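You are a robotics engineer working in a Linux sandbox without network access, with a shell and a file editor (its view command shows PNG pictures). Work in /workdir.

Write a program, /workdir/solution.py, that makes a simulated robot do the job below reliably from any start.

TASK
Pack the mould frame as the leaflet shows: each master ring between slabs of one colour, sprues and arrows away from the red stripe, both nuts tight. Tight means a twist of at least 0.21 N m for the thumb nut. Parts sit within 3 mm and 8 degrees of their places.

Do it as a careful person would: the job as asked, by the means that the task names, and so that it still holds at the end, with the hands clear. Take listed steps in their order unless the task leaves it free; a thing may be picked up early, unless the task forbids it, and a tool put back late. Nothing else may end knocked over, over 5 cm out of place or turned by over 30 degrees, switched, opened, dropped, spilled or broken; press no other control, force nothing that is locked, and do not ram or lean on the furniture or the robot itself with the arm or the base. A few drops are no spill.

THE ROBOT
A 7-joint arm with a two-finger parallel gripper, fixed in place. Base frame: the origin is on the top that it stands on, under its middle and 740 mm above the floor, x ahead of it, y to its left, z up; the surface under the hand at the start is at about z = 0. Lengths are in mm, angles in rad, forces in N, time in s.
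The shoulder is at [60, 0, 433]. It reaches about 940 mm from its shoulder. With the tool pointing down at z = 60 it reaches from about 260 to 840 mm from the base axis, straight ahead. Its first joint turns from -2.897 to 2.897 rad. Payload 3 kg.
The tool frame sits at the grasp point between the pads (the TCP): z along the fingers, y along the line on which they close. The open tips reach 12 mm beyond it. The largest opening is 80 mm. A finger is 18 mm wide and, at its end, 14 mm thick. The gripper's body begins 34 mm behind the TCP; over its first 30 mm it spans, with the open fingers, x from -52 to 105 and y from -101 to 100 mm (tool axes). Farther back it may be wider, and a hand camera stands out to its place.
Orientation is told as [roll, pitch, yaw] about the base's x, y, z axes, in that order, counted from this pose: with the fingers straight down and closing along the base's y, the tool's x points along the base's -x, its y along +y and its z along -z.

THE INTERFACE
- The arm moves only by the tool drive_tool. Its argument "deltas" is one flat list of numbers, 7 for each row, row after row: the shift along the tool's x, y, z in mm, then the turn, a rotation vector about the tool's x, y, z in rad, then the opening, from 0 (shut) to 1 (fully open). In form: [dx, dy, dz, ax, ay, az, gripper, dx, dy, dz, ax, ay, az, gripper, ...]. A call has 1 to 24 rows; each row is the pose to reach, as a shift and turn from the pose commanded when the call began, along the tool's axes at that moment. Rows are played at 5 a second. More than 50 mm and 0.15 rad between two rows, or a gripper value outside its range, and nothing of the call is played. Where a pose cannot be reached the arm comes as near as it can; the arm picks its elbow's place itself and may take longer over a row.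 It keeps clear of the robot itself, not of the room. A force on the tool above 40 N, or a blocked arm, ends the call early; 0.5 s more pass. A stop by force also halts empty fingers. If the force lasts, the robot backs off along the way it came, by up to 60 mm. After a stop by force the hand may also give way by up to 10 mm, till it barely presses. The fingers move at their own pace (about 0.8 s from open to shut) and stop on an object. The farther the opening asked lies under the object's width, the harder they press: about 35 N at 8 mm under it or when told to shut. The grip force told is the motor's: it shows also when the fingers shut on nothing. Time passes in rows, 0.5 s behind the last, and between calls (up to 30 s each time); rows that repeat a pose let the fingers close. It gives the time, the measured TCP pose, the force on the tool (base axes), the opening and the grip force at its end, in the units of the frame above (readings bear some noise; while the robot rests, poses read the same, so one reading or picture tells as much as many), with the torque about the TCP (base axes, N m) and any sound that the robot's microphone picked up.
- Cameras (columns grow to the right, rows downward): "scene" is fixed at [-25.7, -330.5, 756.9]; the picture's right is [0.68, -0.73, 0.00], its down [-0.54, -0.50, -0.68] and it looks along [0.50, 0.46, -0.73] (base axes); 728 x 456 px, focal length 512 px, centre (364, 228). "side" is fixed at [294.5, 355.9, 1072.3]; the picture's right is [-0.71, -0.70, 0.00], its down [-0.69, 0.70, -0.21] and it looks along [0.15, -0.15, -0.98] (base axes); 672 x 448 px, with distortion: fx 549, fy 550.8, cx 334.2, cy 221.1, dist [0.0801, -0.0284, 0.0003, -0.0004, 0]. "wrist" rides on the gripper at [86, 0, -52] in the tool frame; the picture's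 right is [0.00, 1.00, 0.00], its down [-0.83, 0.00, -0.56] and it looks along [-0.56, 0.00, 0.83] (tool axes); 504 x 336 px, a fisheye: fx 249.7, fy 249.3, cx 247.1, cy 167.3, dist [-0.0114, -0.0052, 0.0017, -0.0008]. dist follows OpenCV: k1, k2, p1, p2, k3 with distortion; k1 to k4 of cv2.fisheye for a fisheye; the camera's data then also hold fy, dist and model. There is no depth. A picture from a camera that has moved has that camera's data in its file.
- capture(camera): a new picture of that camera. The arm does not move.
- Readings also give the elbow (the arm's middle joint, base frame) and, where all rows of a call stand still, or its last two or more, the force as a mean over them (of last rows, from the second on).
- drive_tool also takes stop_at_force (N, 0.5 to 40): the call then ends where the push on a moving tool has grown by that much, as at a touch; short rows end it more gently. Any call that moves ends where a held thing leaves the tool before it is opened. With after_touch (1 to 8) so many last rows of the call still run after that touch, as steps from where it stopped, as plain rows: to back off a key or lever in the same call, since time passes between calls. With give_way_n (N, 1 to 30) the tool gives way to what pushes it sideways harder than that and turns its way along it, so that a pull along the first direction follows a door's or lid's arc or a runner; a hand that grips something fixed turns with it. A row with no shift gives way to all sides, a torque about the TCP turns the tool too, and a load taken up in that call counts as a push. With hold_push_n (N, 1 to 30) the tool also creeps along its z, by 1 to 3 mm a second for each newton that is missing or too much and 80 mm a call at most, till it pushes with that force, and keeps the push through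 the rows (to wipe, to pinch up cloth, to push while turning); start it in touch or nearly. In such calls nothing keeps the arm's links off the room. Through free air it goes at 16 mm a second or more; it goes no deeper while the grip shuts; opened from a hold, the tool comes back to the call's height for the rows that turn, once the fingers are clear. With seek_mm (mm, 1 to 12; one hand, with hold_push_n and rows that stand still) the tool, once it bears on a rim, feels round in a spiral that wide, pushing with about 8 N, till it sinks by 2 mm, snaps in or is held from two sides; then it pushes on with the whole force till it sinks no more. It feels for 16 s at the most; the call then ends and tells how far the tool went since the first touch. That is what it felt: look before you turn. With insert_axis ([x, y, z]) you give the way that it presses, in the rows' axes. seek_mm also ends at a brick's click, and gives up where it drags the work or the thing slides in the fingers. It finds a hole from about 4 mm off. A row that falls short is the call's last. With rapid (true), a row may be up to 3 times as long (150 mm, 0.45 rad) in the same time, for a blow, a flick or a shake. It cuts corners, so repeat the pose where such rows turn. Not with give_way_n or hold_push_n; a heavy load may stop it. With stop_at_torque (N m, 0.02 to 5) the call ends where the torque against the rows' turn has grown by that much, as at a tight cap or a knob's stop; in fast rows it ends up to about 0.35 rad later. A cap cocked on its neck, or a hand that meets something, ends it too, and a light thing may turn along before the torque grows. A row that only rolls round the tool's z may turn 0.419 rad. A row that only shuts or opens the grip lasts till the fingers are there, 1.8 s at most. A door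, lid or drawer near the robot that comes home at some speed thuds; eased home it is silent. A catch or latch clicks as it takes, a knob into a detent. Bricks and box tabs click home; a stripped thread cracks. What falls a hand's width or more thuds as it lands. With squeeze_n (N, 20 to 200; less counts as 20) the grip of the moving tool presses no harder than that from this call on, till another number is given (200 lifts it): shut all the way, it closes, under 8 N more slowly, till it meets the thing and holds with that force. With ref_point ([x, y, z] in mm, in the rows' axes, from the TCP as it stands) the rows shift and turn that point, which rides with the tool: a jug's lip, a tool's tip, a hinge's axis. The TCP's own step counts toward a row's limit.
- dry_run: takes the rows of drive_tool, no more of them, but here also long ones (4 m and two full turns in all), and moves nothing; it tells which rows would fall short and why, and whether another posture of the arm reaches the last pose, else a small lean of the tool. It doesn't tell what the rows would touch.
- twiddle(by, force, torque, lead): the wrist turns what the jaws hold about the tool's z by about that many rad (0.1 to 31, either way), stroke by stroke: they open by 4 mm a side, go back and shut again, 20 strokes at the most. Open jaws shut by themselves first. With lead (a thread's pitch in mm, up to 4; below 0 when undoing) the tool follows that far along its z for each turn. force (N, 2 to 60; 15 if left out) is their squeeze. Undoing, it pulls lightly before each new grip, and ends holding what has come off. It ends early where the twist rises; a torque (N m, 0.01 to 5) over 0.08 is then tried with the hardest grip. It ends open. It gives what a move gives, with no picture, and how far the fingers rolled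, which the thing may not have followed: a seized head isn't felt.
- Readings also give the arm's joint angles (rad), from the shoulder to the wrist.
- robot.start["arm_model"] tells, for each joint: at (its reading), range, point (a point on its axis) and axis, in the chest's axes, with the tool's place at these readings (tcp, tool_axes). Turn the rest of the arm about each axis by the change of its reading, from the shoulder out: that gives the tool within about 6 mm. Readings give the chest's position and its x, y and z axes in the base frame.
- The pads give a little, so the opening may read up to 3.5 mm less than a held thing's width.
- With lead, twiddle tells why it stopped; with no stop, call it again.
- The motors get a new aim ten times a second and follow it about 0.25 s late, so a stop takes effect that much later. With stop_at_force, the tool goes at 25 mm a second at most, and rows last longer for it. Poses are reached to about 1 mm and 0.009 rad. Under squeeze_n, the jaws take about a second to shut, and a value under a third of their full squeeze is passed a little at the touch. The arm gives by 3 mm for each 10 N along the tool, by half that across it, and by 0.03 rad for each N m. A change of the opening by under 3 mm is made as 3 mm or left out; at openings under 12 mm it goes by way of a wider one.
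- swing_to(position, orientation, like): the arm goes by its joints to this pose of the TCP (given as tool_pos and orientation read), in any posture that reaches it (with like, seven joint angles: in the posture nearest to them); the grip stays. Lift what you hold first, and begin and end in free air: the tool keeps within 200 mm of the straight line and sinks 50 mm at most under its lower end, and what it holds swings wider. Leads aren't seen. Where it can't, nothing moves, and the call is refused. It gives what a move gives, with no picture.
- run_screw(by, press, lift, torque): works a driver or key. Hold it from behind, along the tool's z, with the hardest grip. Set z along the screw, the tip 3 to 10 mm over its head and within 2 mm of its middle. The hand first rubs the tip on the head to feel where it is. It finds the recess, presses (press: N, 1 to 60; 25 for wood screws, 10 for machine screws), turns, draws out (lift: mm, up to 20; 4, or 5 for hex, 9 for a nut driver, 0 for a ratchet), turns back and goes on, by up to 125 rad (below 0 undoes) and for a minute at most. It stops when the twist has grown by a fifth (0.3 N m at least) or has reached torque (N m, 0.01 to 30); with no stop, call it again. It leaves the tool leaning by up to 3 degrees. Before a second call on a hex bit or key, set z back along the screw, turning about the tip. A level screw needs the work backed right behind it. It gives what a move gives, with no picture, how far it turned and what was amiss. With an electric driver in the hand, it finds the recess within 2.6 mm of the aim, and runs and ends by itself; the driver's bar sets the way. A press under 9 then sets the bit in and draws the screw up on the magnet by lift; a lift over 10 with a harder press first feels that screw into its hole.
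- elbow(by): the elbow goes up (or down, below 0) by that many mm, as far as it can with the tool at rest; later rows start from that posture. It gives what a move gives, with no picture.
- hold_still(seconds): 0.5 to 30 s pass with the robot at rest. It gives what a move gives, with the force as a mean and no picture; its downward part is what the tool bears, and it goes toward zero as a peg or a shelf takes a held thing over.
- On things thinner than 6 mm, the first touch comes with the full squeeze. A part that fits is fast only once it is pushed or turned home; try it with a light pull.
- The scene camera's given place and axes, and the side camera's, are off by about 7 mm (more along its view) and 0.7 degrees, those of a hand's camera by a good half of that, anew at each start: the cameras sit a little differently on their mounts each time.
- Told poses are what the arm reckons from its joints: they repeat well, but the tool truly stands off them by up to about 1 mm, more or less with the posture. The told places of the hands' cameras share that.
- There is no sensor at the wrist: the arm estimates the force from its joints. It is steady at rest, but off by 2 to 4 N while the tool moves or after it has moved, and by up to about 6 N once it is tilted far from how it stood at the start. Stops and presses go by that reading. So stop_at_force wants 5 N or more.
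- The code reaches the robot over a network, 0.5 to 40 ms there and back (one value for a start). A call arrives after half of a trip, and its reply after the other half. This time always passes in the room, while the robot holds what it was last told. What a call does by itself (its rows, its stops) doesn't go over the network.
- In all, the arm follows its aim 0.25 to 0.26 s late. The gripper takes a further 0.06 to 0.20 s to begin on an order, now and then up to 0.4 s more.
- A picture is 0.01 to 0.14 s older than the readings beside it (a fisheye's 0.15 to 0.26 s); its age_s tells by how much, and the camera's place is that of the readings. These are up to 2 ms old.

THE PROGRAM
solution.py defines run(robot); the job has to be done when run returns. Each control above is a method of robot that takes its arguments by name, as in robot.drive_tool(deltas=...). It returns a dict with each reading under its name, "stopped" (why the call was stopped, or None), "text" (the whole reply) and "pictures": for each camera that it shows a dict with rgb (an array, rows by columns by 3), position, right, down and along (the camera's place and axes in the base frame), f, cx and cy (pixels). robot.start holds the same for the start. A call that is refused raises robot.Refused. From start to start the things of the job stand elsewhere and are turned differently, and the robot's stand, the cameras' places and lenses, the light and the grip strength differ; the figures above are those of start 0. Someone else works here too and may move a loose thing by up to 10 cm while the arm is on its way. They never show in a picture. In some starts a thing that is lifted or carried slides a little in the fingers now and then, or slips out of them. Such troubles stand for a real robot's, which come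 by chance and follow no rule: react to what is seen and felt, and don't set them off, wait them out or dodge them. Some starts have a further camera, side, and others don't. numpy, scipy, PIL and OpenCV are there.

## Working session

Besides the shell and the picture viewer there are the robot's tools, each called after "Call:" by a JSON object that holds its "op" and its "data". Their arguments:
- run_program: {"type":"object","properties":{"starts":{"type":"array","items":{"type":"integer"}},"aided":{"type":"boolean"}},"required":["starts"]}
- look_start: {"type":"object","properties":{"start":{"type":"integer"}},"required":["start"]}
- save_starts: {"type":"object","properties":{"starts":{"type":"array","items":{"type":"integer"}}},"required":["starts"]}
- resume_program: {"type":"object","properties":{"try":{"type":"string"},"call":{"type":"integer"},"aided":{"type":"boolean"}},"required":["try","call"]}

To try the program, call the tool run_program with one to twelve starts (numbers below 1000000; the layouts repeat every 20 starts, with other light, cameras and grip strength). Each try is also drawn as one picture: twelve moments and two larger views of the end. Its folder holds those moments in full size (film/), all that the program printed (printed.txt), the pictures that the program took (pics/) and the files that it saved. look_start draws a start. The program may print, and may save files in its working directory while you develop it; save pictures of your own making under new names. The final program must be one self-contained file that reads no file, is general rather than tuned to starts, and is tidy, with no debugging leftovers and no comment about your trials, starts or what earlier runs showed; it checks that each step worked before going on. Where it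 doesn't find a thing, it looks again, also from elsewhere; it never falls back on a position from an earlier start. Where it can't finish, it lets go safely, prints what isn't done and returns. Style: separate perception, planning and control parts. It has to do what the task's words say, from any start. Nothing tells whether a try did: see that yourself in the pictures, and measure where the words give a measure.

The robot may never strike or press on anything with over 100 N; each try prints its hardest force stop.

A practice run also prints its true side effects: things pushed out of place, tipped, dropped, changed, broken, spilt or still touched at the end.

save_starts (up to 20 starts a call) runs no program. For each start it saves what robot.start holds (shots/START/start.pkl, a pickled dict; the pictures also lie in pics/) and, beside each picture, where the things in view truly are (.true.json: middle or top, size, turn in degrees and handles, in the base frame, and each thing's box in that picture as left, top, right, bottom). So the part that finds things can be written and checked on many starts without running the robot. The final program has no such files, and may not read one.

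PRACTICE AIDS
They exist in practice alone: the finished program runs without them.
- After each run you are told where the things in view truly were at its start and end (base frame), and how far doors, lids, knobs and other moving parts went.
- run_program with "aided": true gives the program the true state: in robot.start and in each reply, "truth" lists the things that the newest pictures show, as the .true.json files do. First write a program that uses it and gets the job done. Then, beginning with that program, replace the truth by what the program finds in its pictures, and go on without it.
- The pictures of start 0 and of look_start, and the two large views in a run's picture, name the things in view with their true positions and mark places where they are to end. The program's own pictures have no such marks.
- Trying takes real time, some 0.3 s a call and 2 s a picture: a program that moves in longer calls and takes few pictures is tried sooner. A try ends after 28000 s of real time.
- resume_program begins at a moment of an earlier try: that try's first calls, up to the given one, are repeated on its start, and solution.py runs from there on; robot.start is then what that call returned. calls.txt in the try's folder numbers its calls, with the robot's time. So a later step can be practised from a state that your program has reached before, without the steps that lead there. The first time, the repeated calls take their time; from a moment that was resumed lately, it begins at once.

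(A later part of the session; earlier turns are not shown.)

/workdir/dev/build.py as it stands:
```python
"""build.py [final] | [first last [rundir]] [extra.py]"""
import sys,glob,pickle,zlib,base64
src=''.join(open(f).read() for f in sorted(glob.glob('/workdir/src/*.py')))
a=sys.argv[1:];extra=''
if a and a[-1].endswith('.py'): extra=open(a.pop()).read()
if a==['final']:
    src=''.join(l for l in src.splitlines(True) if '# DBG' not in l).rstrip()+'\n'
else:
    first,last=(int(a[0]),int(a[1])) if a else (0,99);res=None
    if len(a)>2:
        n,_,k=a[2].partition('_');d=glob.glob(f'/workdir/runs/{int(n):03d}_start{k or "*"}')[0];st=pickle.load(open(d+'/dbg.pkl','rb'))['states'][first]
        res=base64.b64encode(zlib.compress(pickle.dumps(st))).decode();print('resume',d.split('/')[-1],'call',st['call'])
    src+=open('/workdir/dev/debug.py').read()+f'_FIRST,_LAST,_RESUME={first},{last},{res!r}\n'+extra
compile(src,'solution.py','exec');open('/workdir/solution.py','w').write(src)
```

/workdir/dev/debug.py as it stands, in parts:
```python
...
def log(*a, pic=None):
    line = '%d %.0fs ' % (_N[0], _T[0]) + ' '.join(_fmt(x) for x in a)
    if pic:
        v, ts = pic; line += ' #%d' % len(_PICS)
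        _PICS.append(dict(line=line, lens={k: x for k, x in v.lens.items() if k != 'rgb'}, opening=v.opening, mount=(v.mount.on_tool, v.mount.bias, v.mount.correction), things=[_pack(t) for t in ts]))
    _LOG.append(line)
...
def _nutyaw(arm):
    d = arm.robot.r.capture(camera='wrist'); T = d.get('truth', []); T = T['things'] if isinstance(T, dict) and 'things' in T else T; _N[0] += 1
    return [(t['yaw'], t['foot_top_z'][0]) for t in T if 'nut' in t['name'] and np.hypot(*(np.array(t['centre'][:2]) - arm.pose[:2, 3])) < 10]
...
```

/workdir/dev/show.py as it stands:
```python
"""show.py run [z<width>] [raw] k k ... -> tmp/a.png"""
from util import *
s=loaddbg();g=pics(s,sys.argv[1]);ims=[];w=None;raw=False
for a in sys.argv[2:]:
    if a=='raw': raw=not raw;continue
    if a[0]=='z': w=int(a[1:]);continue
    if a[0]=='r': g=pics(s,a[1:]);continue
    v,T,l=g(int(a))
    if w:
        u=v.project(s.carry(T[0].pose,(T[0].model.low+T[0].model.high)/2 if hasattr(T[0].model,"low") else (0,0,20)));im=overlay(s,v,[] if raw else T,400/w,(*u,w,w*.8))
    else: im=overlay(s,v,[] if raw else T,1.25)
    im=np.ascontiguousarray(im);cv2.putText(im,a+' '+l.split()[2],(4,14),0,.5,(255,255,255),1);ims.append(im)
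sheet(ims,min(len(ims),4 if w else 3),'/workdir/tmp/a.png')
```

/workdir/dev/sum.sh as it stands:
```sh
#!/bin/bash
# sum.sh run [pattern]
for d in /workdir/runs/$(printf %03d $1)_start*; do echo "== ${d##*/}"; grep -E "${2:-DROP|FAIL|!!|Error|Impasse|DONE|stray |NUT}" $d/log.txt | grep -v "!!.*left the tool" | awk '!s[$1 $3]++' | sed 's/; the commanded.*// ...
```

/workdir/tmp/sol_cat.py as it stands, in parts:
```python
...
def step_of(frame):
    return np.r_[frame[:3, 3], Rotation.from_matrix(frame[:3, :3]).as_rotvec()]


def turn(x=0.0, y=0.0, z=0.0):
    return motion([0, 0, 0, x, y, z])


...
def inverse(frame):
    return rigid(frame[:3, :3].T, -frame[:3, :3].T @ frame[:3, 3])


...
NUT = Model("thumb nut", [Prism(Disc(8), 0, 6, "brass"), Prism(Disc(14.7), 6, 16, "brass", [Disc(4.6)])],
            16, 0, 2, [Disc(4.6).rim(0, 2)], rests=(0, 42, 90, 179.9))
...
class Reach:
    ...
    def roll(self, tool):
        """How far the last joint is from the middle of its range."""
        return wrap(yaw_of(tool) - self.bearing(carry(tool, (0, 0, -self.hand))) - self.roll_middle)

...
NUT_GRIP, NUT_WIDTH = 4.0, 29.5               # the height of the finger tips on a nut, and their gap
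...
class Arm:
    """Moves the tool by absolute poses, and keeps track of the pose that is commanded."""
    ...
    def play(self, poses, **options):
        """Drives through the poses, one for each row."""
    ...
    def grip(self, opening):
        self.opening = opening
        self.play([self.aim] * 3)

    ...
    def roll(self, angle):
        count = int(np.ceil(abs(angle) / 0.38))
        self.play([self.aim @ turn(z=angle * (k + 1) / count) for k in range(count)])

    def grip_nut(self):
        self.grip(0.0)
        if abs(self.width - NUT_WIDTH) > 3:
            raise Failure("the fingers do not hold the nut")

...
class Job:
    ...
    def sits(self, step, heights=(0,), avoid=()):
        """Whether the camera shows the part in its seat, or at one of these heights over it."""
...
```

```bash
cd /workdir; dev/sum.sh 28
```

```text
== 028_start0
116 197s DROP 8 26 [156.5 27.7 68.1|yaw -176.6 tilt 0.1]
116 197s FAIL dropped
128 210s stray window frame [641.12 -82.25 58.90|225 123 11] 0.41 3.39 #26
139 234s !! drive_tool stopped in row 15: the force on the tool passed its limit at 44 N (the readings are from after the stop)
139 234s FAIL stopped in row 15: the force on the tool passed its limit at 44 N (the readings are from after the stop)
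162 262s stray window frame [233.7 15.6 0.0|yaw -135.5 tilt 0.0] 0.97 4.39 #36
173 290s !! drive_tool stopped in row 15: the force on the tool passed its limit at 40 N (the readings are from after the stop)
173 290s FAIL stopped in row 15: the force on the tool passed its limit at 40 N (the readings are from after the stop)
196 317s stray window frame [232.4 16.3 0.0|yaw -135.6 tilt 0.0] 0.95 4.40 #46
207 341s !! drive_tool stopped in row 16: the force on the tool passed its limit at 40 N (the readings are from after the stop)
207 341s FAIL stopped in row 16: the force on the tool passed its limit at 40 N (the readings are from after the stop)
231 373s stray window frame [381.1 -21.0 19.7|yaw -129.2 tilt 10.5] 0.95 5.13 #56
262 416s stray window frame [362.3 -57.9 0.0|yaw -129.3 tilt 0.0] 0.97 5.73 #65
331 527s DROP 14 20 [-58.42 0.12 37.55|-2 2 1]
331 527s FAIL dropped
347 545s stray pink bed [536.9 212.5 26.0|yaw -138.7 tilt 0.0] 0.73 5.29 #81
393 604s stray orange bed [550.2 375.8 0.0|yaw -135.0 tilt 0.0] 0.85 5.50 #93
437 668s DROP 25 32 [46.14 -7.93 38.47|0 -3 -19]
437 668s FAIL dropped
453 686s stray blue bed [470.6 180.6 26.0|yaw -141.3 tilt 0.0] 0.83 4.97 #109
500 753s DROP 23 38 [-63.4 -38.2 67.9|yaw 52.1 tilt 0.2]
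500 753s FAIL dropped
515 771s stray master ring [495.8 254.7 12.0|yaw -52.4 tilt 90.0] 0.61 3.92 #125
550 823s DROP 20 36 [21.8 -37.4 38.3|yaw 75.1 tilt 0.2]
550 823s FAIL dropped
566 842s stray master ring [422.3 194.2 0.0|yaw -60.0 tilt 0.0] 0.69 5.23 #141
601 895s stray master ring [495.6 255.2 12.6|yaw -53.7 tilt 90.0] 0.59 4.12 #153
601 895s FAIL the hand cannot get at the master ring
616 914s stray master ring [495.8 254.6 11.9|yaw -52.8 tilt 90.0] 0.62 3.68 #161
616 914s FAIL the hand cannot get at the master ring
631 934s stray master ring [495.8 254.8 11.5|yaw -53.0 tilt 90.0] 0.63 3.82 #169
631 934s FAIL the hand cannot get at the master ring
646 953s stray master ring [495.7 254.7 12.3|yaw -53.1 tilt 90.0] 0.57 3.67 #177
646 953s FAIL the hand cannot get at the master ring
661 973s stray master ring [495.9 255.0 11.1|yaw -53.3 tilt 90.0] 0.64 3.89 #185
661 973s FAIL the hand cannot get at the master ring
676 992s stray master ring [495.8 254.9 11.5|yaw -53.0 tilt 90.0] 0.59 3.75 #193
676 992s FAIL the hand cannot get at the master ring
691 1011s stray master ring [495.8 254.8 11.6|yaw -53.4 tilt 90.0] 0.65 3.77 #201
691 1011s FAIL the hand cannot get at the master ring
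706 1030s stray master ring [495.6 255.1 11.8|yaw -53.4 tilt 90.0] 0.59 3.77 #209
706 1030s FAIL the hand cannot get at the master ring
721 1050s stray master ring [495.8 254.9 11.6|yaw -53.1 tilt 90.0] 0.64 3.86 #217
721 1050s FAIL the hand cannot get at the master ring
736 1069s stray master ring [495.8 254.9 12.0|yaw -52.7 tilt 90.0] 0.61 3.77 #225
== 028_start13
100 156s DROP 14 24 [44.0 1.1 67.8|yaw -179.7 tilt 0.1]
100 156s FAIL dropped
112 170s stray window frame [771.8 -45.9 26.2|yaw -21.7 tilt 11.8] 0.29 3.20 #20
143 217s stray window frame [191.2 349.7 23.0|yaw 45.0 tilt 0.0] 0.28 2.70 #29
259 404s FAIL the window frame does not go in
282 430s stray window frame [297.3 173.1 0.0|yaw -140.6 tilt 0.0] 0.90 5.22 #42
390 598s !! drive_tool stopped in row 10: the force on the tool passed its limit at 40 N (the readings are from after the stop)
390 598s FAIL stopped in row 10: the force on the tool passed its limit at 40 N (the readings are from after the stop)
414 626s stray window frame [298.0 173.0 0.0|yaw 39.3 tilt 0.0] 0.90 5.32 #55
529 804s FAIL the window frame does not go in
552 830s stray window frame [297.3 173.8 0.0|yaw 39.3 tilt 0.0] 0.89 5.33 #68
660 996s FAIL the window frame does not go in
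683 1023s stray window frame [296.7 174.3 0.0|yaw -141.0 tilt 0.0] 0.87 5.28 #81
797 1201s FAIL the window frame does not go in
820 1227s stray window frame [297.1 174.9 0.0|yaw 39.0 tilt 0.0] 0.90 5.34 #94
921 1385s FAIL the window frame does not go in
944 1412s stray window frame [296.9 176.1 0.0|yaw 38.8 tilt 0.0] 0.91 5.31 #107
1047 1570s FAIL the window frame does not go in
1070 1597s stray window frame [297.7 177.1 0.0|yaw 38.6 tilt 0.0] 0.90 5.32 #120
1187 1774s FAIL the window frame does not go in
1210 1800s stray window frame [296.9 177.6 0.0|yaw 38.6 tilt 0.0] 0.92 5.29 #133
1323 1974s FAIL the window frame does not go in
    raise Impasse(f"the {step.model.name} could not be fitted")
<run_path>.Impasse: the window frame could not be fitted
== 028_start7
148 216s DROP 4 20 [-111.69 -90.55 53.28|1 6 47]
148 216s FAIL dropped
161 233s stray pink bed [596.2 -109.2 0.0|yaw -176.2 tilt 0.0] 0.88 6.14 #25
204 298s DROP 16 23 [-0.13 0.13 45.84|1 3 -0]
204 298s FAIL dropped
220 319s stray orange bed [508.6 -228.8 26.0|yaw -174.0 tilt 0.0] 0.82 4.93 #41
296 427s DROP 15 38 [-36.0 -58.3 46.8|yaw 111.5 tilt 0.2]
296 427s FAIL dropped
309 441s stray master ring [489.7 -174.3 0.0|yaw -39.8 tilt 0.0] 0.78 4.98 #61
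343 489s stray master ring [387.9 -142.1 0.0|yaw 83.5 tilt 0.0] 0.81 5.07 #73
356 519s DROP 32 40 [3.50 -13.29 38.60|-2 0 254]
356 519s FAIL dropped
372 541s stray master ring [448.7 -222.0 26.0|yaw -140.1 tilt 0.0] 0.78 3.11 #84
409 600s DROP 7 32 [-0.9 -49.8 42.4|yaw 93.1 tilt 0.1]
409 600s FAIL dropped
422 614s stray master ring [464.8 -165.7 0.0|yaw -85.4 tilt 0.0] 0.75 5.32 #99
540 768s DROP 7 19 [-130.17 6.91 65.85|0 3 -24]
540 768s FAIL dropped
552 785s stray pink cover [650.3 -255.7 12.0|yaw 178.2 tilt 0.0] 0.90 5.15 #125
596 850s DROP 3 11 [-303.9 15.6 25.9|yaw -18.7 tilt 0.2]
596 850s FAIL dropped
609 865s stray orange cover [811.3 -268.2 0.0|yaw 161.2 tilt 0.0] 0.93 5.62 #140
710 1003s DROP 7 16 [-3.93 26.19 68.49|5 3 -16]
710 1003s FAIL dropped
728 1032s DROP 33 53 [-25.64 38.98 77.98|2 3 155]
728 1032s FAIL dropped
740 1047s stray thumb nut [470.1 -303.1 41.9|yaw -87.0 tilt 65.7] 0.73 4.20 #168
854 1199s NUT [(-116.0, 51.0)] [(-57.0, 44.0)] [(-116.0, 44.0)] 0.00
872 1221s stray thumb nut [470.3 -301.1 18.8|yaw -99.8 tilt 9.8] 0.83 4.28 #180
883 1242s DROP 3 8 [-13.0 96.4 32.6|yaw 80.7 tilt 0.8]
883 1242s FAIL dropped
885 1243s !! drive_tool stopped in row 1: the force on the tool passed its limit at 40 N (the readings are from after the stop)
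885 1243s FAIL stopped in row 1: the force on the tool passed its limit at 40 N (the readings are from after the stop)
897 1256s stray thumb nut [468.0 -305.3 35.4|yaw 85.0 tilt 172.3] 0.67 4.73 #191
904 1277s !! drive_tool stopped in row 8: the force on the tool changed by as much as was asked
904 1277s FAIL stopped in row 8: the force on the tool changed by as much as was asked
916 1289s stray thumb nut [468.5 -305.7 35.0|yaw 74.9 tilt 172.8] 0.66 4.78 #200
949 1346s stray thumb nut [596.6 -377.0 16.0|yaw 60.6 tilt 179.9] 0.61 5.19 #209
956 1360s !! drive_tool stopped in row 7: the force on the tool changed by as much as was asked
956 1360s FAIL stopped in row 7: the force on the tool changed by as much as was asked
968 1373s stray thumb nut [596.6 -377.1 16.0|yaw -57.6 tilt 179.9] 0.62 5.04 #218
974 1387s FAIL the thumb nut is gone from its place
986 1399s stray thumb nut [596.2 -377.0 16.0|yaw -39.4 tilt 179.9] 0.64 5.30 #227
1018 1444s stray thumb nut [596.6 -341.7 16.0|yaw -18.9 tilt 179.9] 0.61 5.40 #236
1050 1492s stray thumb nut [716.4 -314.2 14.7|yaw -60.9 tilt 90.0] 0.61 4.36 #245
== 028_start8
97 152s DROP 16 26 [41.1 4.9 68.3|yaw -178.4 tilt 0.3]
97 152s FAIL dropped
109 166s stray window frame [524.62 498.94 33.34|0 -0 283] 0.34 3.16 #20
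139 219s stray window frame [475.8 320.9 9.5|yaw 91.6 tilt 4.8] 0.36 3.33 #29
152 241s stray window frame [270.7 208.3 13.8|yaw -90.6 tilt 7.2] 0.98 5.42 #36
194 323s stray window frame [272.1 208.8 14.0|yaw -90.8 tilt 7.3] 0.97 5.51 #45
236 405s stray window frame [274.3 209.1 14.0|yaw -91.0 tilt 7.3] 0.95 5.46 #54
278 487s stray window frame [275.5 208.7 14.1|yaw -91.6 tilt 7.3] 0.97 5.49 #63
316 560s stray window frame [275.8 209.2 14.0|yaw -92.0 tilt 7.2] 0.97 5.45 #72
354 630s stray window frame [275.9 209.2 13.9|yaw -92.4 tilt 7.1] 0.97 5.45 #81
354 630s FAIL the hand cannot get at the window frame
365 647s stray window frame [475.5 319.5 13.3|yaw 90.3 tilt 8.7] 0.41 3.48 #88
402 713s stray window frame [276.8 209.2 14.2|yaw -92.6 tilt 7.1] 0.96 5.45 #97
436 772s stray window frame [277.4 210.0 14.2|yaw -93.2 tilt 7.1] 0.97 5.40 #106
468 818s stray window frame [295.8 172.7 0.0|yaw -93.2 tilt 0.0] 0.92 5.88 #115
573 961s !! drive_tool stopped in row 1: the force on the tool passed its limit at 40 N (the readings are from after the stop)
573 961s FAIL stopped in row 1: the force on the tool passed its limit at 40 N (the readings are from after the stop)
597 989s stray window frame [296.2 172.9 0.0|yaw -93.3 tilt 0.0] 0.92 5.95 #128
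667 1093s !! drive_tool stopped in row 7: the force on the tool passed its limit at 40 N (the readings are from after the stop)
667 1093s FAIL stopped in row 7: the force on the tool passed its limit at 40 N (the readings are from after the stop)
691 1120s stray window frame [295.9 174.0 0.0|yaw -93.3 tilt 0.0] 0.87 5.91 #140
794 1272s FAIL the window frame does not go in
818 1299s stray window frame [295.8 175.1 0.0|yaw -93.2 tilt 0.0] 0.91 5.90 #153
924 1464s FAIL the window frame does not go in
951 1501s stray window frame [295.7 177.2 0.0|yaw -93.0 tilt 0.0] 0.91 5.88 #166
1025 1613s !! drive_tool stopped in row 1: the force on the tool passed its limit at 40 N (the readings are from after the stop)
1025 1613s FAIL stopped in row 1: the force on the tool passed its limit at 40 N (the readings are from after the stop)
1049 1640s stray window frame [296.5 177.6 0.0|yaw -93.1 tilt 0.0] 0.89 5.94 #178
1148 1788s FAIL the window frame does not go in
1172 1815s stray window frame [296.6 177.8 0.0|yaw 86.7 tilt 0.0] 0.93 5.79 #191
1273 1964s FAIL the window frame does not go in
1297 1992s stray window frame [296.1 180.0 0.0|yaw -93.2 tilt 0.0] 0.93 5.92 #204
1371 2104s !! drive_tool stopped in row 7: the force on the tool passed its limit at 40 N (the readings are from after the stop)
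1371 2104s FAIL stopped in row 7: the force on the tool passed its limit at 40 N (the readings are from after the stop)
    raise Impasse(f"the {step.model.name} could not be fitted")
<run_path>.Impasse: the window frame could not be fitted
```

```bash
cd /workdir && grep -l "X spun" runs/*/log.txt; f=$(grep -l "X spun" runs/*/log.txt | tail -1); grep " X " $f | grep -v None | cut -d' ' -f3- | cut -c1-70 | head -48 | paste - - ; grep -E "NUT|torque" runs/028_start7/log.txt | cut -c1-420
```

```text
runs/022_start11/log.txt
X start -145.99 [(-116.0, 51.0)]	X spun [(-115.0, 45.0)]
X 0 20 3.09 -0.03 29.50 [(-135.0, 45.0)]	X 0 40 2.20 -0.13 29.50 [(-155.0, 45.0)]
X 0 60 2.14 0.03 29.50 [(-175.0, 45.0)]	X 0 80 -1.93 0.05 29.50 [(165.0, 45.0)]
X 0 100 2.01 -0.01 29.50 [(145.0, 45.0)]	X 0 120 -0.06 0.00 29.50 [(125.0, 45.0)]
X 0 140 -0.12 -0.11 29.50 [(105.0, 45.0)]	X 0 160 -0.19 -0.06 29.50 [(85.0, 45.0)]
X 0 180 3.74 0.03 29.50 [(65.0, 45.0)]	X 0 200 -1.32 -0.04 29.50 [(45.0, 45.0)]
X 0 220 1.61 -0.04 29.50 [(25.0, 44.0)]	X 0 240 1.54 0.03 29.50 [(5.0, 44.0)]
X 0 260 2.48 -0.10 29.50 [(-15.0, 44.0)]	X 0 280 3.41 -0.07 29.50 [(-35.0, 44.0)]
X 0 300 3.35 -0.02 29.50 [(-55.0, 44.0)]	X 1 20 2.08 -0.02 29.50 [(-75.0, 44.0)]
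X 1 40 2.20 -0.02 29.50 [(-95.0, 44.0)]	X 1 60 -1.86 0.01 29.50 [(-114.0, 44.0)]
X 1 80 -4.93 0.04 29.20 [(-127.0, 44.0)]	X 1 100 -4.99 0.11 28.70 [(-140.0, 44.0)]
X 1 120 -7.06 0.06 29.40 [(-151.0, 44.0)]	X 1 140 -0.13 0.09 28.70 [(-151.0, 44.0)]
X 1 152 -1.57 0.20 29.40 [(-152.0, 44.0)]	X 1 182 -7.16 0.22 29.40 [(-152.0, 44.0)]
X 1 212 -4.76 0.23 29.40 [(-153.0, 44.0)]	X 1 242 -5.36 0.27 29.40 [(-154.0, 44.0)]
X 1 272 -6.96 0.10 29.30 [(-154.0, 44.0)]	X 2 30 -1.92 -0.06 29.00 [(-155.0, 44.0)]
X 2 60 3.67 0.08 29.00 [(-155.0, 44.0)]	X 2 90 2.07 -0.04 29.00 [(-156.0, 44.0)]
X 2 120 -3.53 0.01 29.20 [(-156.0, 44.0)]	X 2 150 1.88 -0.07 29.00 [(-157.0, 44.0)]
X 2 180 -1.72 0.04 29.00 [(-157.0, 44.0)]	X 2 210 0.68 -0.07 29.20 [(-157.0, 44.0)]
X 2 240 -3.92 -0.03 29.20 [(-158.0, 44.0)]	X 2 270 -3.52 0.07 29.20 [(-158.0, 44.0)]
X fast [(-159.0, 44.0)]	
851 1197s torque True 0.14 (-0.09 0.02 -0.01 0.01 -0.03 0.06 0.06 0.12 0.18 0.27 0.13 0.19 -0.06 0.08 0.23 0.21 0.18 0.28 0.19 0.07 0.14 -0.07 -0.08 0.40 0.19 0.20 0.11 -0.01 -0.04 0.35 0.30 0.15)
854 1199s NUT [(-116.0, 51.0)] [(-57.0, 44.0)] [(-116.0, 44.0)] 0.00
1217 1726s torque True 0.10 (-0.05 0.01 -0.07 0.04 -0.04 0.01 0.21 0.12 -0.04 0.15 0.27 0.27 0.15 0.34 0.39 0.24 0.18 0.17 0.10 -0.10 0.40 0.21 0.30 0.06)
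1220 1728s NUT [(124.0, 51.0)] [(177.0, 44.0)] [(124.0, 44.0)] 0.00
```

```bash
cd /workdir && cat > tmp/x9.py <<'E'
def _twist(self):
    def feel():
        self.play([self.aim @ turn(z=step)] * 2)
        return self.torque[2]
    back, step = 2.5, 0.08
    self.roll(-back)
    free = [feel() for _ in range(8)]; log('X free', np.array(free))
    self.grip_nut()
    for k in range(44):
        t = feel(); log('X', k, t, step_of(inverse(self.aim) @ self.pose)[5] * 1e3, self.width, self.force, _nutyaw(self) if 8 < k < 26 or k % 4 == 0 else '')
    self.grip(NUT_WIDTH + 9); log('X', _nutyaw(self))
    self.roll(back - step * 52)
    d = self.robot.r.capture(camera='wrist'); T = d['truth']; T = T['things'] if isinstance(T, dict) and 'things' in T else T
    log('X', [t for t in T if 'nut' in t['name']][0], {k: v for k, v in d['truth'].items() if k != 'things'} if isinstance(d['truth'], dict) else '')
    return True
Arm.twist = _twist
E
python3 dev/build.py 14 14 27_12 tmp/x9.py
```

```text
resume 027_start12 call 579
```

Call:
{"op": "resume_program", "data": {"try": "027_start12", "call": 579, "aided": true}}

```text
start 12: the program ran to its end; ended at 935 s after 158 calls; force stops 0; side effects: none; picture: runs/029_start12/film.png
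truly, at the start (base frame, mm): guide pin middle [763.0, 193.0, 23.0], turned 78.0 degrees; guide pin middle [751.0, 134.0, 23.0], turned 78.0 degrees; window frame middle [277.0, 6.0, 6.0], turned -109.0 degrees; window frame middle [375.0, -121.0, 6.0], turned -136.0 degrees; pink rubber bed middle [488.0, 338.0, 6.0], turned -101.0 degrees; pink rubber cover middle [746.0, 284.0, 6.0], turned -138.0 degrees; master ring middle [543.0, 252.0, 5.0], turned 141.0 degrees; orange rubber bed middle [556.0, 397.0, 6.0], turned -132.0 degrees; orange rubber cover middle [810.0, 364.0, 6.0], turned -139.0 degrees; master ring middle [424.0, 221.0, 5.0], turned 155.0 degrees; blue rubber bed middle [648.0, 481.0, 6.0], turned -147.0 degrees; blue rubber cover middle [655.0, 250.0, 6.0], turned -154.0 degrees; master ring middle [405.0, 121.0, 5.0], turned 134.0 degrees; press plate middle [625.0, 21.0, 14.0], turned -136.0 degrees; thumb nut middle [497.0, -121.0, 8.0], turned 54.0 degrees; thumb nut middle [432.0, -185.0, 8.0], turned 43.0 degrees
truly, at the end (base frame, mm): guide pin middle [486.0, 29.0, 24.0], turned 50.0 degrees; guide pin middle [581.0, 206.0, 24.0], turned 95.0 degrees; window frame middle [533.0, 118.0, 32.0], turned -135.0 degrees; window frame middle [533.0, 118.0, 20.0], turned -135.0 degrees; pink rubber bed middle [575.0, 159.0, 20.0], turned -135.0 degrees; pink rubber cover middle [574.0, 160.0, 32.0], turned -135.0 degrees; master ring middle [537.0, 115.0, 26.0], turned -136.0 degrees; orange rubber bed middle [533.0, 118.0, 20.0], turned -135.0 degrees; orange rubber cover middle [534.0, 118.0, 32.0], turned -135.0 degrees; master ring middle [578.0, 156.0, 26.0], turned -135.0 degrees; blue rubber bed middle [492.0, 77.0, 20.0],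 turned -136.0 degrees; blue rubber cover middle [492.0, 77.0, 32.0], turned -135.0 degrees; press plate middle [533.0, 118.0, 52.0], turned -135.0 degrees; thumb nut middle [601.0, 185.0, 52.0], turned -75.0 degrees; thumb nut middle [432.0, -185.0, 8.0], turned 43.0 degrees; frame base plate middle [533.0, 117.0, 29.0], turned -135.0 degrees
```

```bash
cd /workdir; grep -E " X |NUT|Err" runs/029_*/log.txt | cut -d' ' -f3- | cut -c1-400
```

```text
X free (0.16 0.17 0.14 0.11 0.07 0.30 0.21 0.17)
X 0 0.07 -2.09 29.40 (-1.50 -3.30 1.00) [(14.0, 44.0)]
X 1 0.06 -2.09 29.40 (-2.20 -3.90 0.50) 
X 2 0.11 1.91 29.40 (-2.50 -3.00 0.10) 
X 3 0.20 -1.09 29.40 (-2.10 -2.00 -0.10) 
X 4 0.10 -3.09 29.40 (-0.50 -0.40 0.50) [(-4.0, 44.0)]
X 5 0.13 0.91 29.40 (-0.40 0.10 0.00) 
X 6 0.13 -2.09 29.40 (-1.20 -0.80 0.50) 
X 7 0.12 -4.09 29.40 (-1.80 0.40 0.80) 
X 8 0.17 1.91 29.40 (-1.30 -1.00 0.90) [(-23.0, 44.0)]
X 9 0.12 -1.09 29.40 (-1.80 -0.60 1.20) [(-27.0, 44.0)]
X 10 0.12 -1.09 29.40 (1.20 0.20 1.10) [(-32.0, 44.0)]
X 11 0.06 -2.09 29.40 (1.90 -0.30 1.00) [(-36.0, 44.0)]
X 12 0.24 -2.09 29.40 (1.60 0.20 0.90) [(-41.0, 44.0)]
X 13 0.08 -4.09 29.40 (2.10 0.30 0.90) [(-45.0, 44.0)]
X 14 0.20 -3.09 29.40 (1.60 -0.40 0.00) [(-50.0, 44.0)]
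X 15 0.24 -1.09 29.40 (1.70 -0.20 -0.50) [(-55.0, 44.0)]
X 16 0.35 -3.09 29.40 (0.90 0.00 -0.90) [(-59.0, 44.0)]
X 17 0.19 -9.09 29.40 (1.20 1.10 -0.20) [(-60.0, 44.0)]
X 18 0.15 -2.10 29.20 (1.10 1.20 -0.70) [(-60.0, 44.0)]
X 19 0.00 -4.09 29.00 (1.40 0.30 -0.10) [(-60.0, 44.0)]
X 20 0.11 -9.09 28.80 (2.60 2.10 -0.50) [(-61.0, 44.0)]
X 21 0.29 -10.08 28.80 (1.70 0.80 0.30) [(-65.0, 44.0)]
X 22 0.20 -6.09 28.80 (1.60 1.30 0.10) [(-68.0, 44.0)]
X 23 0.48 -13.09 28.80 (2.80 0.80 0.00) [(-72.0, 44.0)]
X 24 0.32 -9.09 29.00 (2.40 0.20 0.50) [(-73.0, 44.0)]
X 25 0.34 -9.09 29.20 (1.90 -1.10 1.00) [(-73.0, 44.0)]
X 26 0.08 -9.10 29.60 (1.00 -2.30 1.60) 
X 27 -0.01 -5.09 29.40 (0.50 -1.60 0.70) 
X 28 0.04 -4.09 29.20 (1.40 -0.90 1.00) [(-74.0, 44.0)]
X 29 -0.10 0.91 28.80 (-0.20 -2.70 1.10) 
X 30 0.21 -9.09 28.80 (0.20 -2.80 0.70) 
X 31 0.17 -7.09 29.20 (0.70 -2.20 -0.10) 
X 32 0.35 -10.09 29.40 (-0.40 -2.50 1.00) [(-74.0, 44.0)]
X 33 0.26 -7.09 29.60 (2.50 -1.60 0.30) 
X 34 0.06 -1.09 29.20 (-0.60 -2.70 2.00) 
X 35 0.05 -1.10 29.00 (-0.50 -3.10 1.10) 
X 36 0.31 -7.09 28.80 (-0.50 -4.10 1.60) [(-74.0, 44.0)]
X 37 0.51 -11.09 28.80 (-0.60 -3.90 0.30) 
X 38 0.26 -12.09 29.20 (-2.00 -4.80 0.10) 
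X 39 0.39 -6.09 29.40 (-1.50 -3.20 -0.60) 
X 40 0.27 -8.09 29.40 (-2.80 -4.80 1.40) [(-75.0, 44.0)]
X 41 -0.01 -6.09 29.20 (-1.90 -0.10 0.40) 
X 42 -0.11 -2.09 28.80 (-0.70 -0.10 1.20) 
X 43 0.18 -11.09 28.80 (-3.50 1.30 1.30) 
X [(-75.0, 44.0)]
X {'name': 'thumb nut', 'centre': [601.0, 185.0, 52.0], 'size': [30.0, 30.0, 16.0], 'yaw': -75.0, 'tilt': 0, 'foot_top_z': [44.0, 60.0]} 
NUT [(-43.0, 51.0)] [(18.0, 44.0)] [(-75.0, 44.0)] 32.00
```

```bash
cd /workdir && for f in runs/02[01237]_*/log.txt; do awk -v f=$f '/== step/{g=$6" "$7} /!!.*left the tool|fingers are empty/{print f, g, "LOST"} /SLID/{print f,g,"slid"}' $f; done | sed 's/runs.//;s/.log.txt//' | paste - - -; python3 dev/show.py 28_13 20 21 22 r28_8 20 21 22
```

```text
021_start11 master ring LOST	021_start11 thumb nut LOST	021_start5 orange bed LOST
021_start5 master ring LOST	023_start12 guide pin LOST	023_start14 window frame LOST
023_start14 blue cover slid	023_start14 thumb nut LOST	023_start16 thumb nut LOST
023_start18 window frame LOST	023_start18 window frame LOST	023_start18 window frame LOST
023_start18 orange bed slid	023_start18 master ring LOST	023_start18 blue cover slid
023_start18 thumb nut slid	023_start19 window frame LOST	023_start19 window frame LOST
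023_start19 master ring LOST	023_start19 blue cover slid	023_start19 thumb nut LOST
023_start28 guide pin slid	023_start28 window frame LOST	023_start28 orange cover slid
023_start28 orange cover LOST	023_start28 orange cover LOST	023_start28 thumb nut LOST
023_start28 thumb nut slid	027_start1 guide pin LOST	027_start1 pink cover slid
027_start1 thumb nut LOST	027_start12 guide pin slid	027_start14 blue cover slid
027_start14 thumb nut LOST		
```

View /workdir/tmp/a.png

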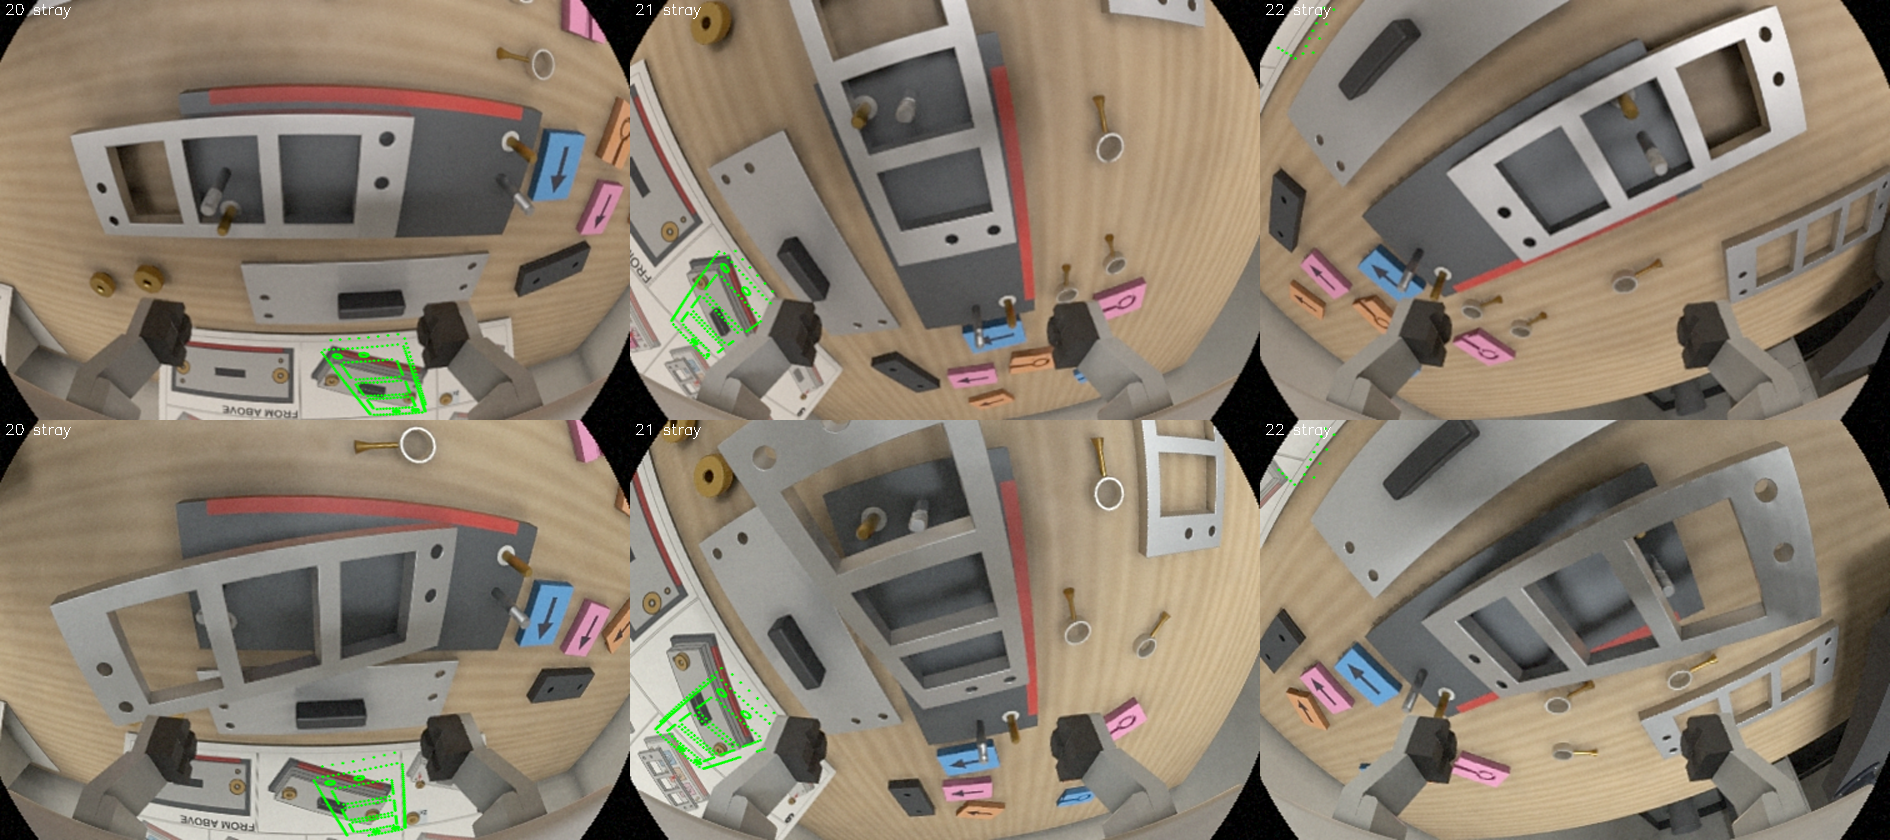

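```bash
cd /workdir; cat dev/straytest.py
grep -E "placed|DROP" runs/028_start7/log.txt | cut -c1-120 | tail -8; echo; grep -h "placed" runs/02[1378]_*/log.txt | awk '{print $(NF-2)}' | sort -n | head -30 | tr '\n' ' '
```

```text
"""straytest.py run step pic pic pic [model] -> stray search offline"""
from util import *
import time
s=loaddbg();ims=[]
def test(run,step,ks,drop=None):
    g=pics(s,run);st=g.states[step];V=[g(k)[0] for k in ks];model=s.packing_steps()[step].model
    mould=s._unpack(st['mould']);known=[s.Thing(t.model,mould.pose@t.pose) for t in mould.model.things]+[t for t in g(ks[0])[1] if not isinstance(t.model,s.Stack)]
    last=s.pose(*drop);known=[t for t in known if not(t.model.bodies is model.bodies and s.apart(t.pose,last)<25)]
    t=time.time();s._LOG.clear();s._PICS.clear();f=s.find_stray(V,model,last,known);print(run,'%.1fs'%(time.time()-t));print(s._LOG[0][:900]);print(s._LOG[1])
    T=[s._unpack(s._PICS[0]['things'][0])]
    for v in V: u=v.project(T[0].middle);w=int(max(80,model.span*1.8));ims.append(overlay(s,v,T,300/w,(*u,w,w*.8)))
if __name__=='__main__':
    test('23_12',0,(10,11,12),(662,171,50))
    test('23_14',14,(98,99,100),(540,-40,48))
    sheet(ims,6,'/workdir/tmp/a.png')
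665 944s placed [-0.31 -0.68 0.00|-2 3 13] 0.79 0.86 #153
699 987s placed [0.09 0.20 0.34|3 4 1] 0.67 0.90 #158
710 1003s DROP 7 16 [-3.93 26.19 68.49|5 3 -16]
716 1011s placed [0.12 1.30 -0.30|-2 4 1] 0.59 0.00 #163
728 1032s DROP 33 53 [-25.64 38.98 77.98|2 3 155]
859 1204s placed [0.58 0.76 -0.15|-1 1 0] 0.66 0.91 #178
883 1242s DROP 3 8 [-13.0 96.4 32.6|yaw 80.7 tilt 0.8]
1225 1734s placed [0.40 -0.66 0.24|-1 4 -0] 0.87 0.91 #273

0.00 0.14 0.25 0.28 0.30 0.32 0.35 0.36 0.52 0.53 0.54 0.56 0.56 0.59 0.61 0.62 0.63 0.65 0.65 0.66 0.66 0.66 0.66 0.67 0.67 0.68 0.68 0.69 0.69 0.69 
```

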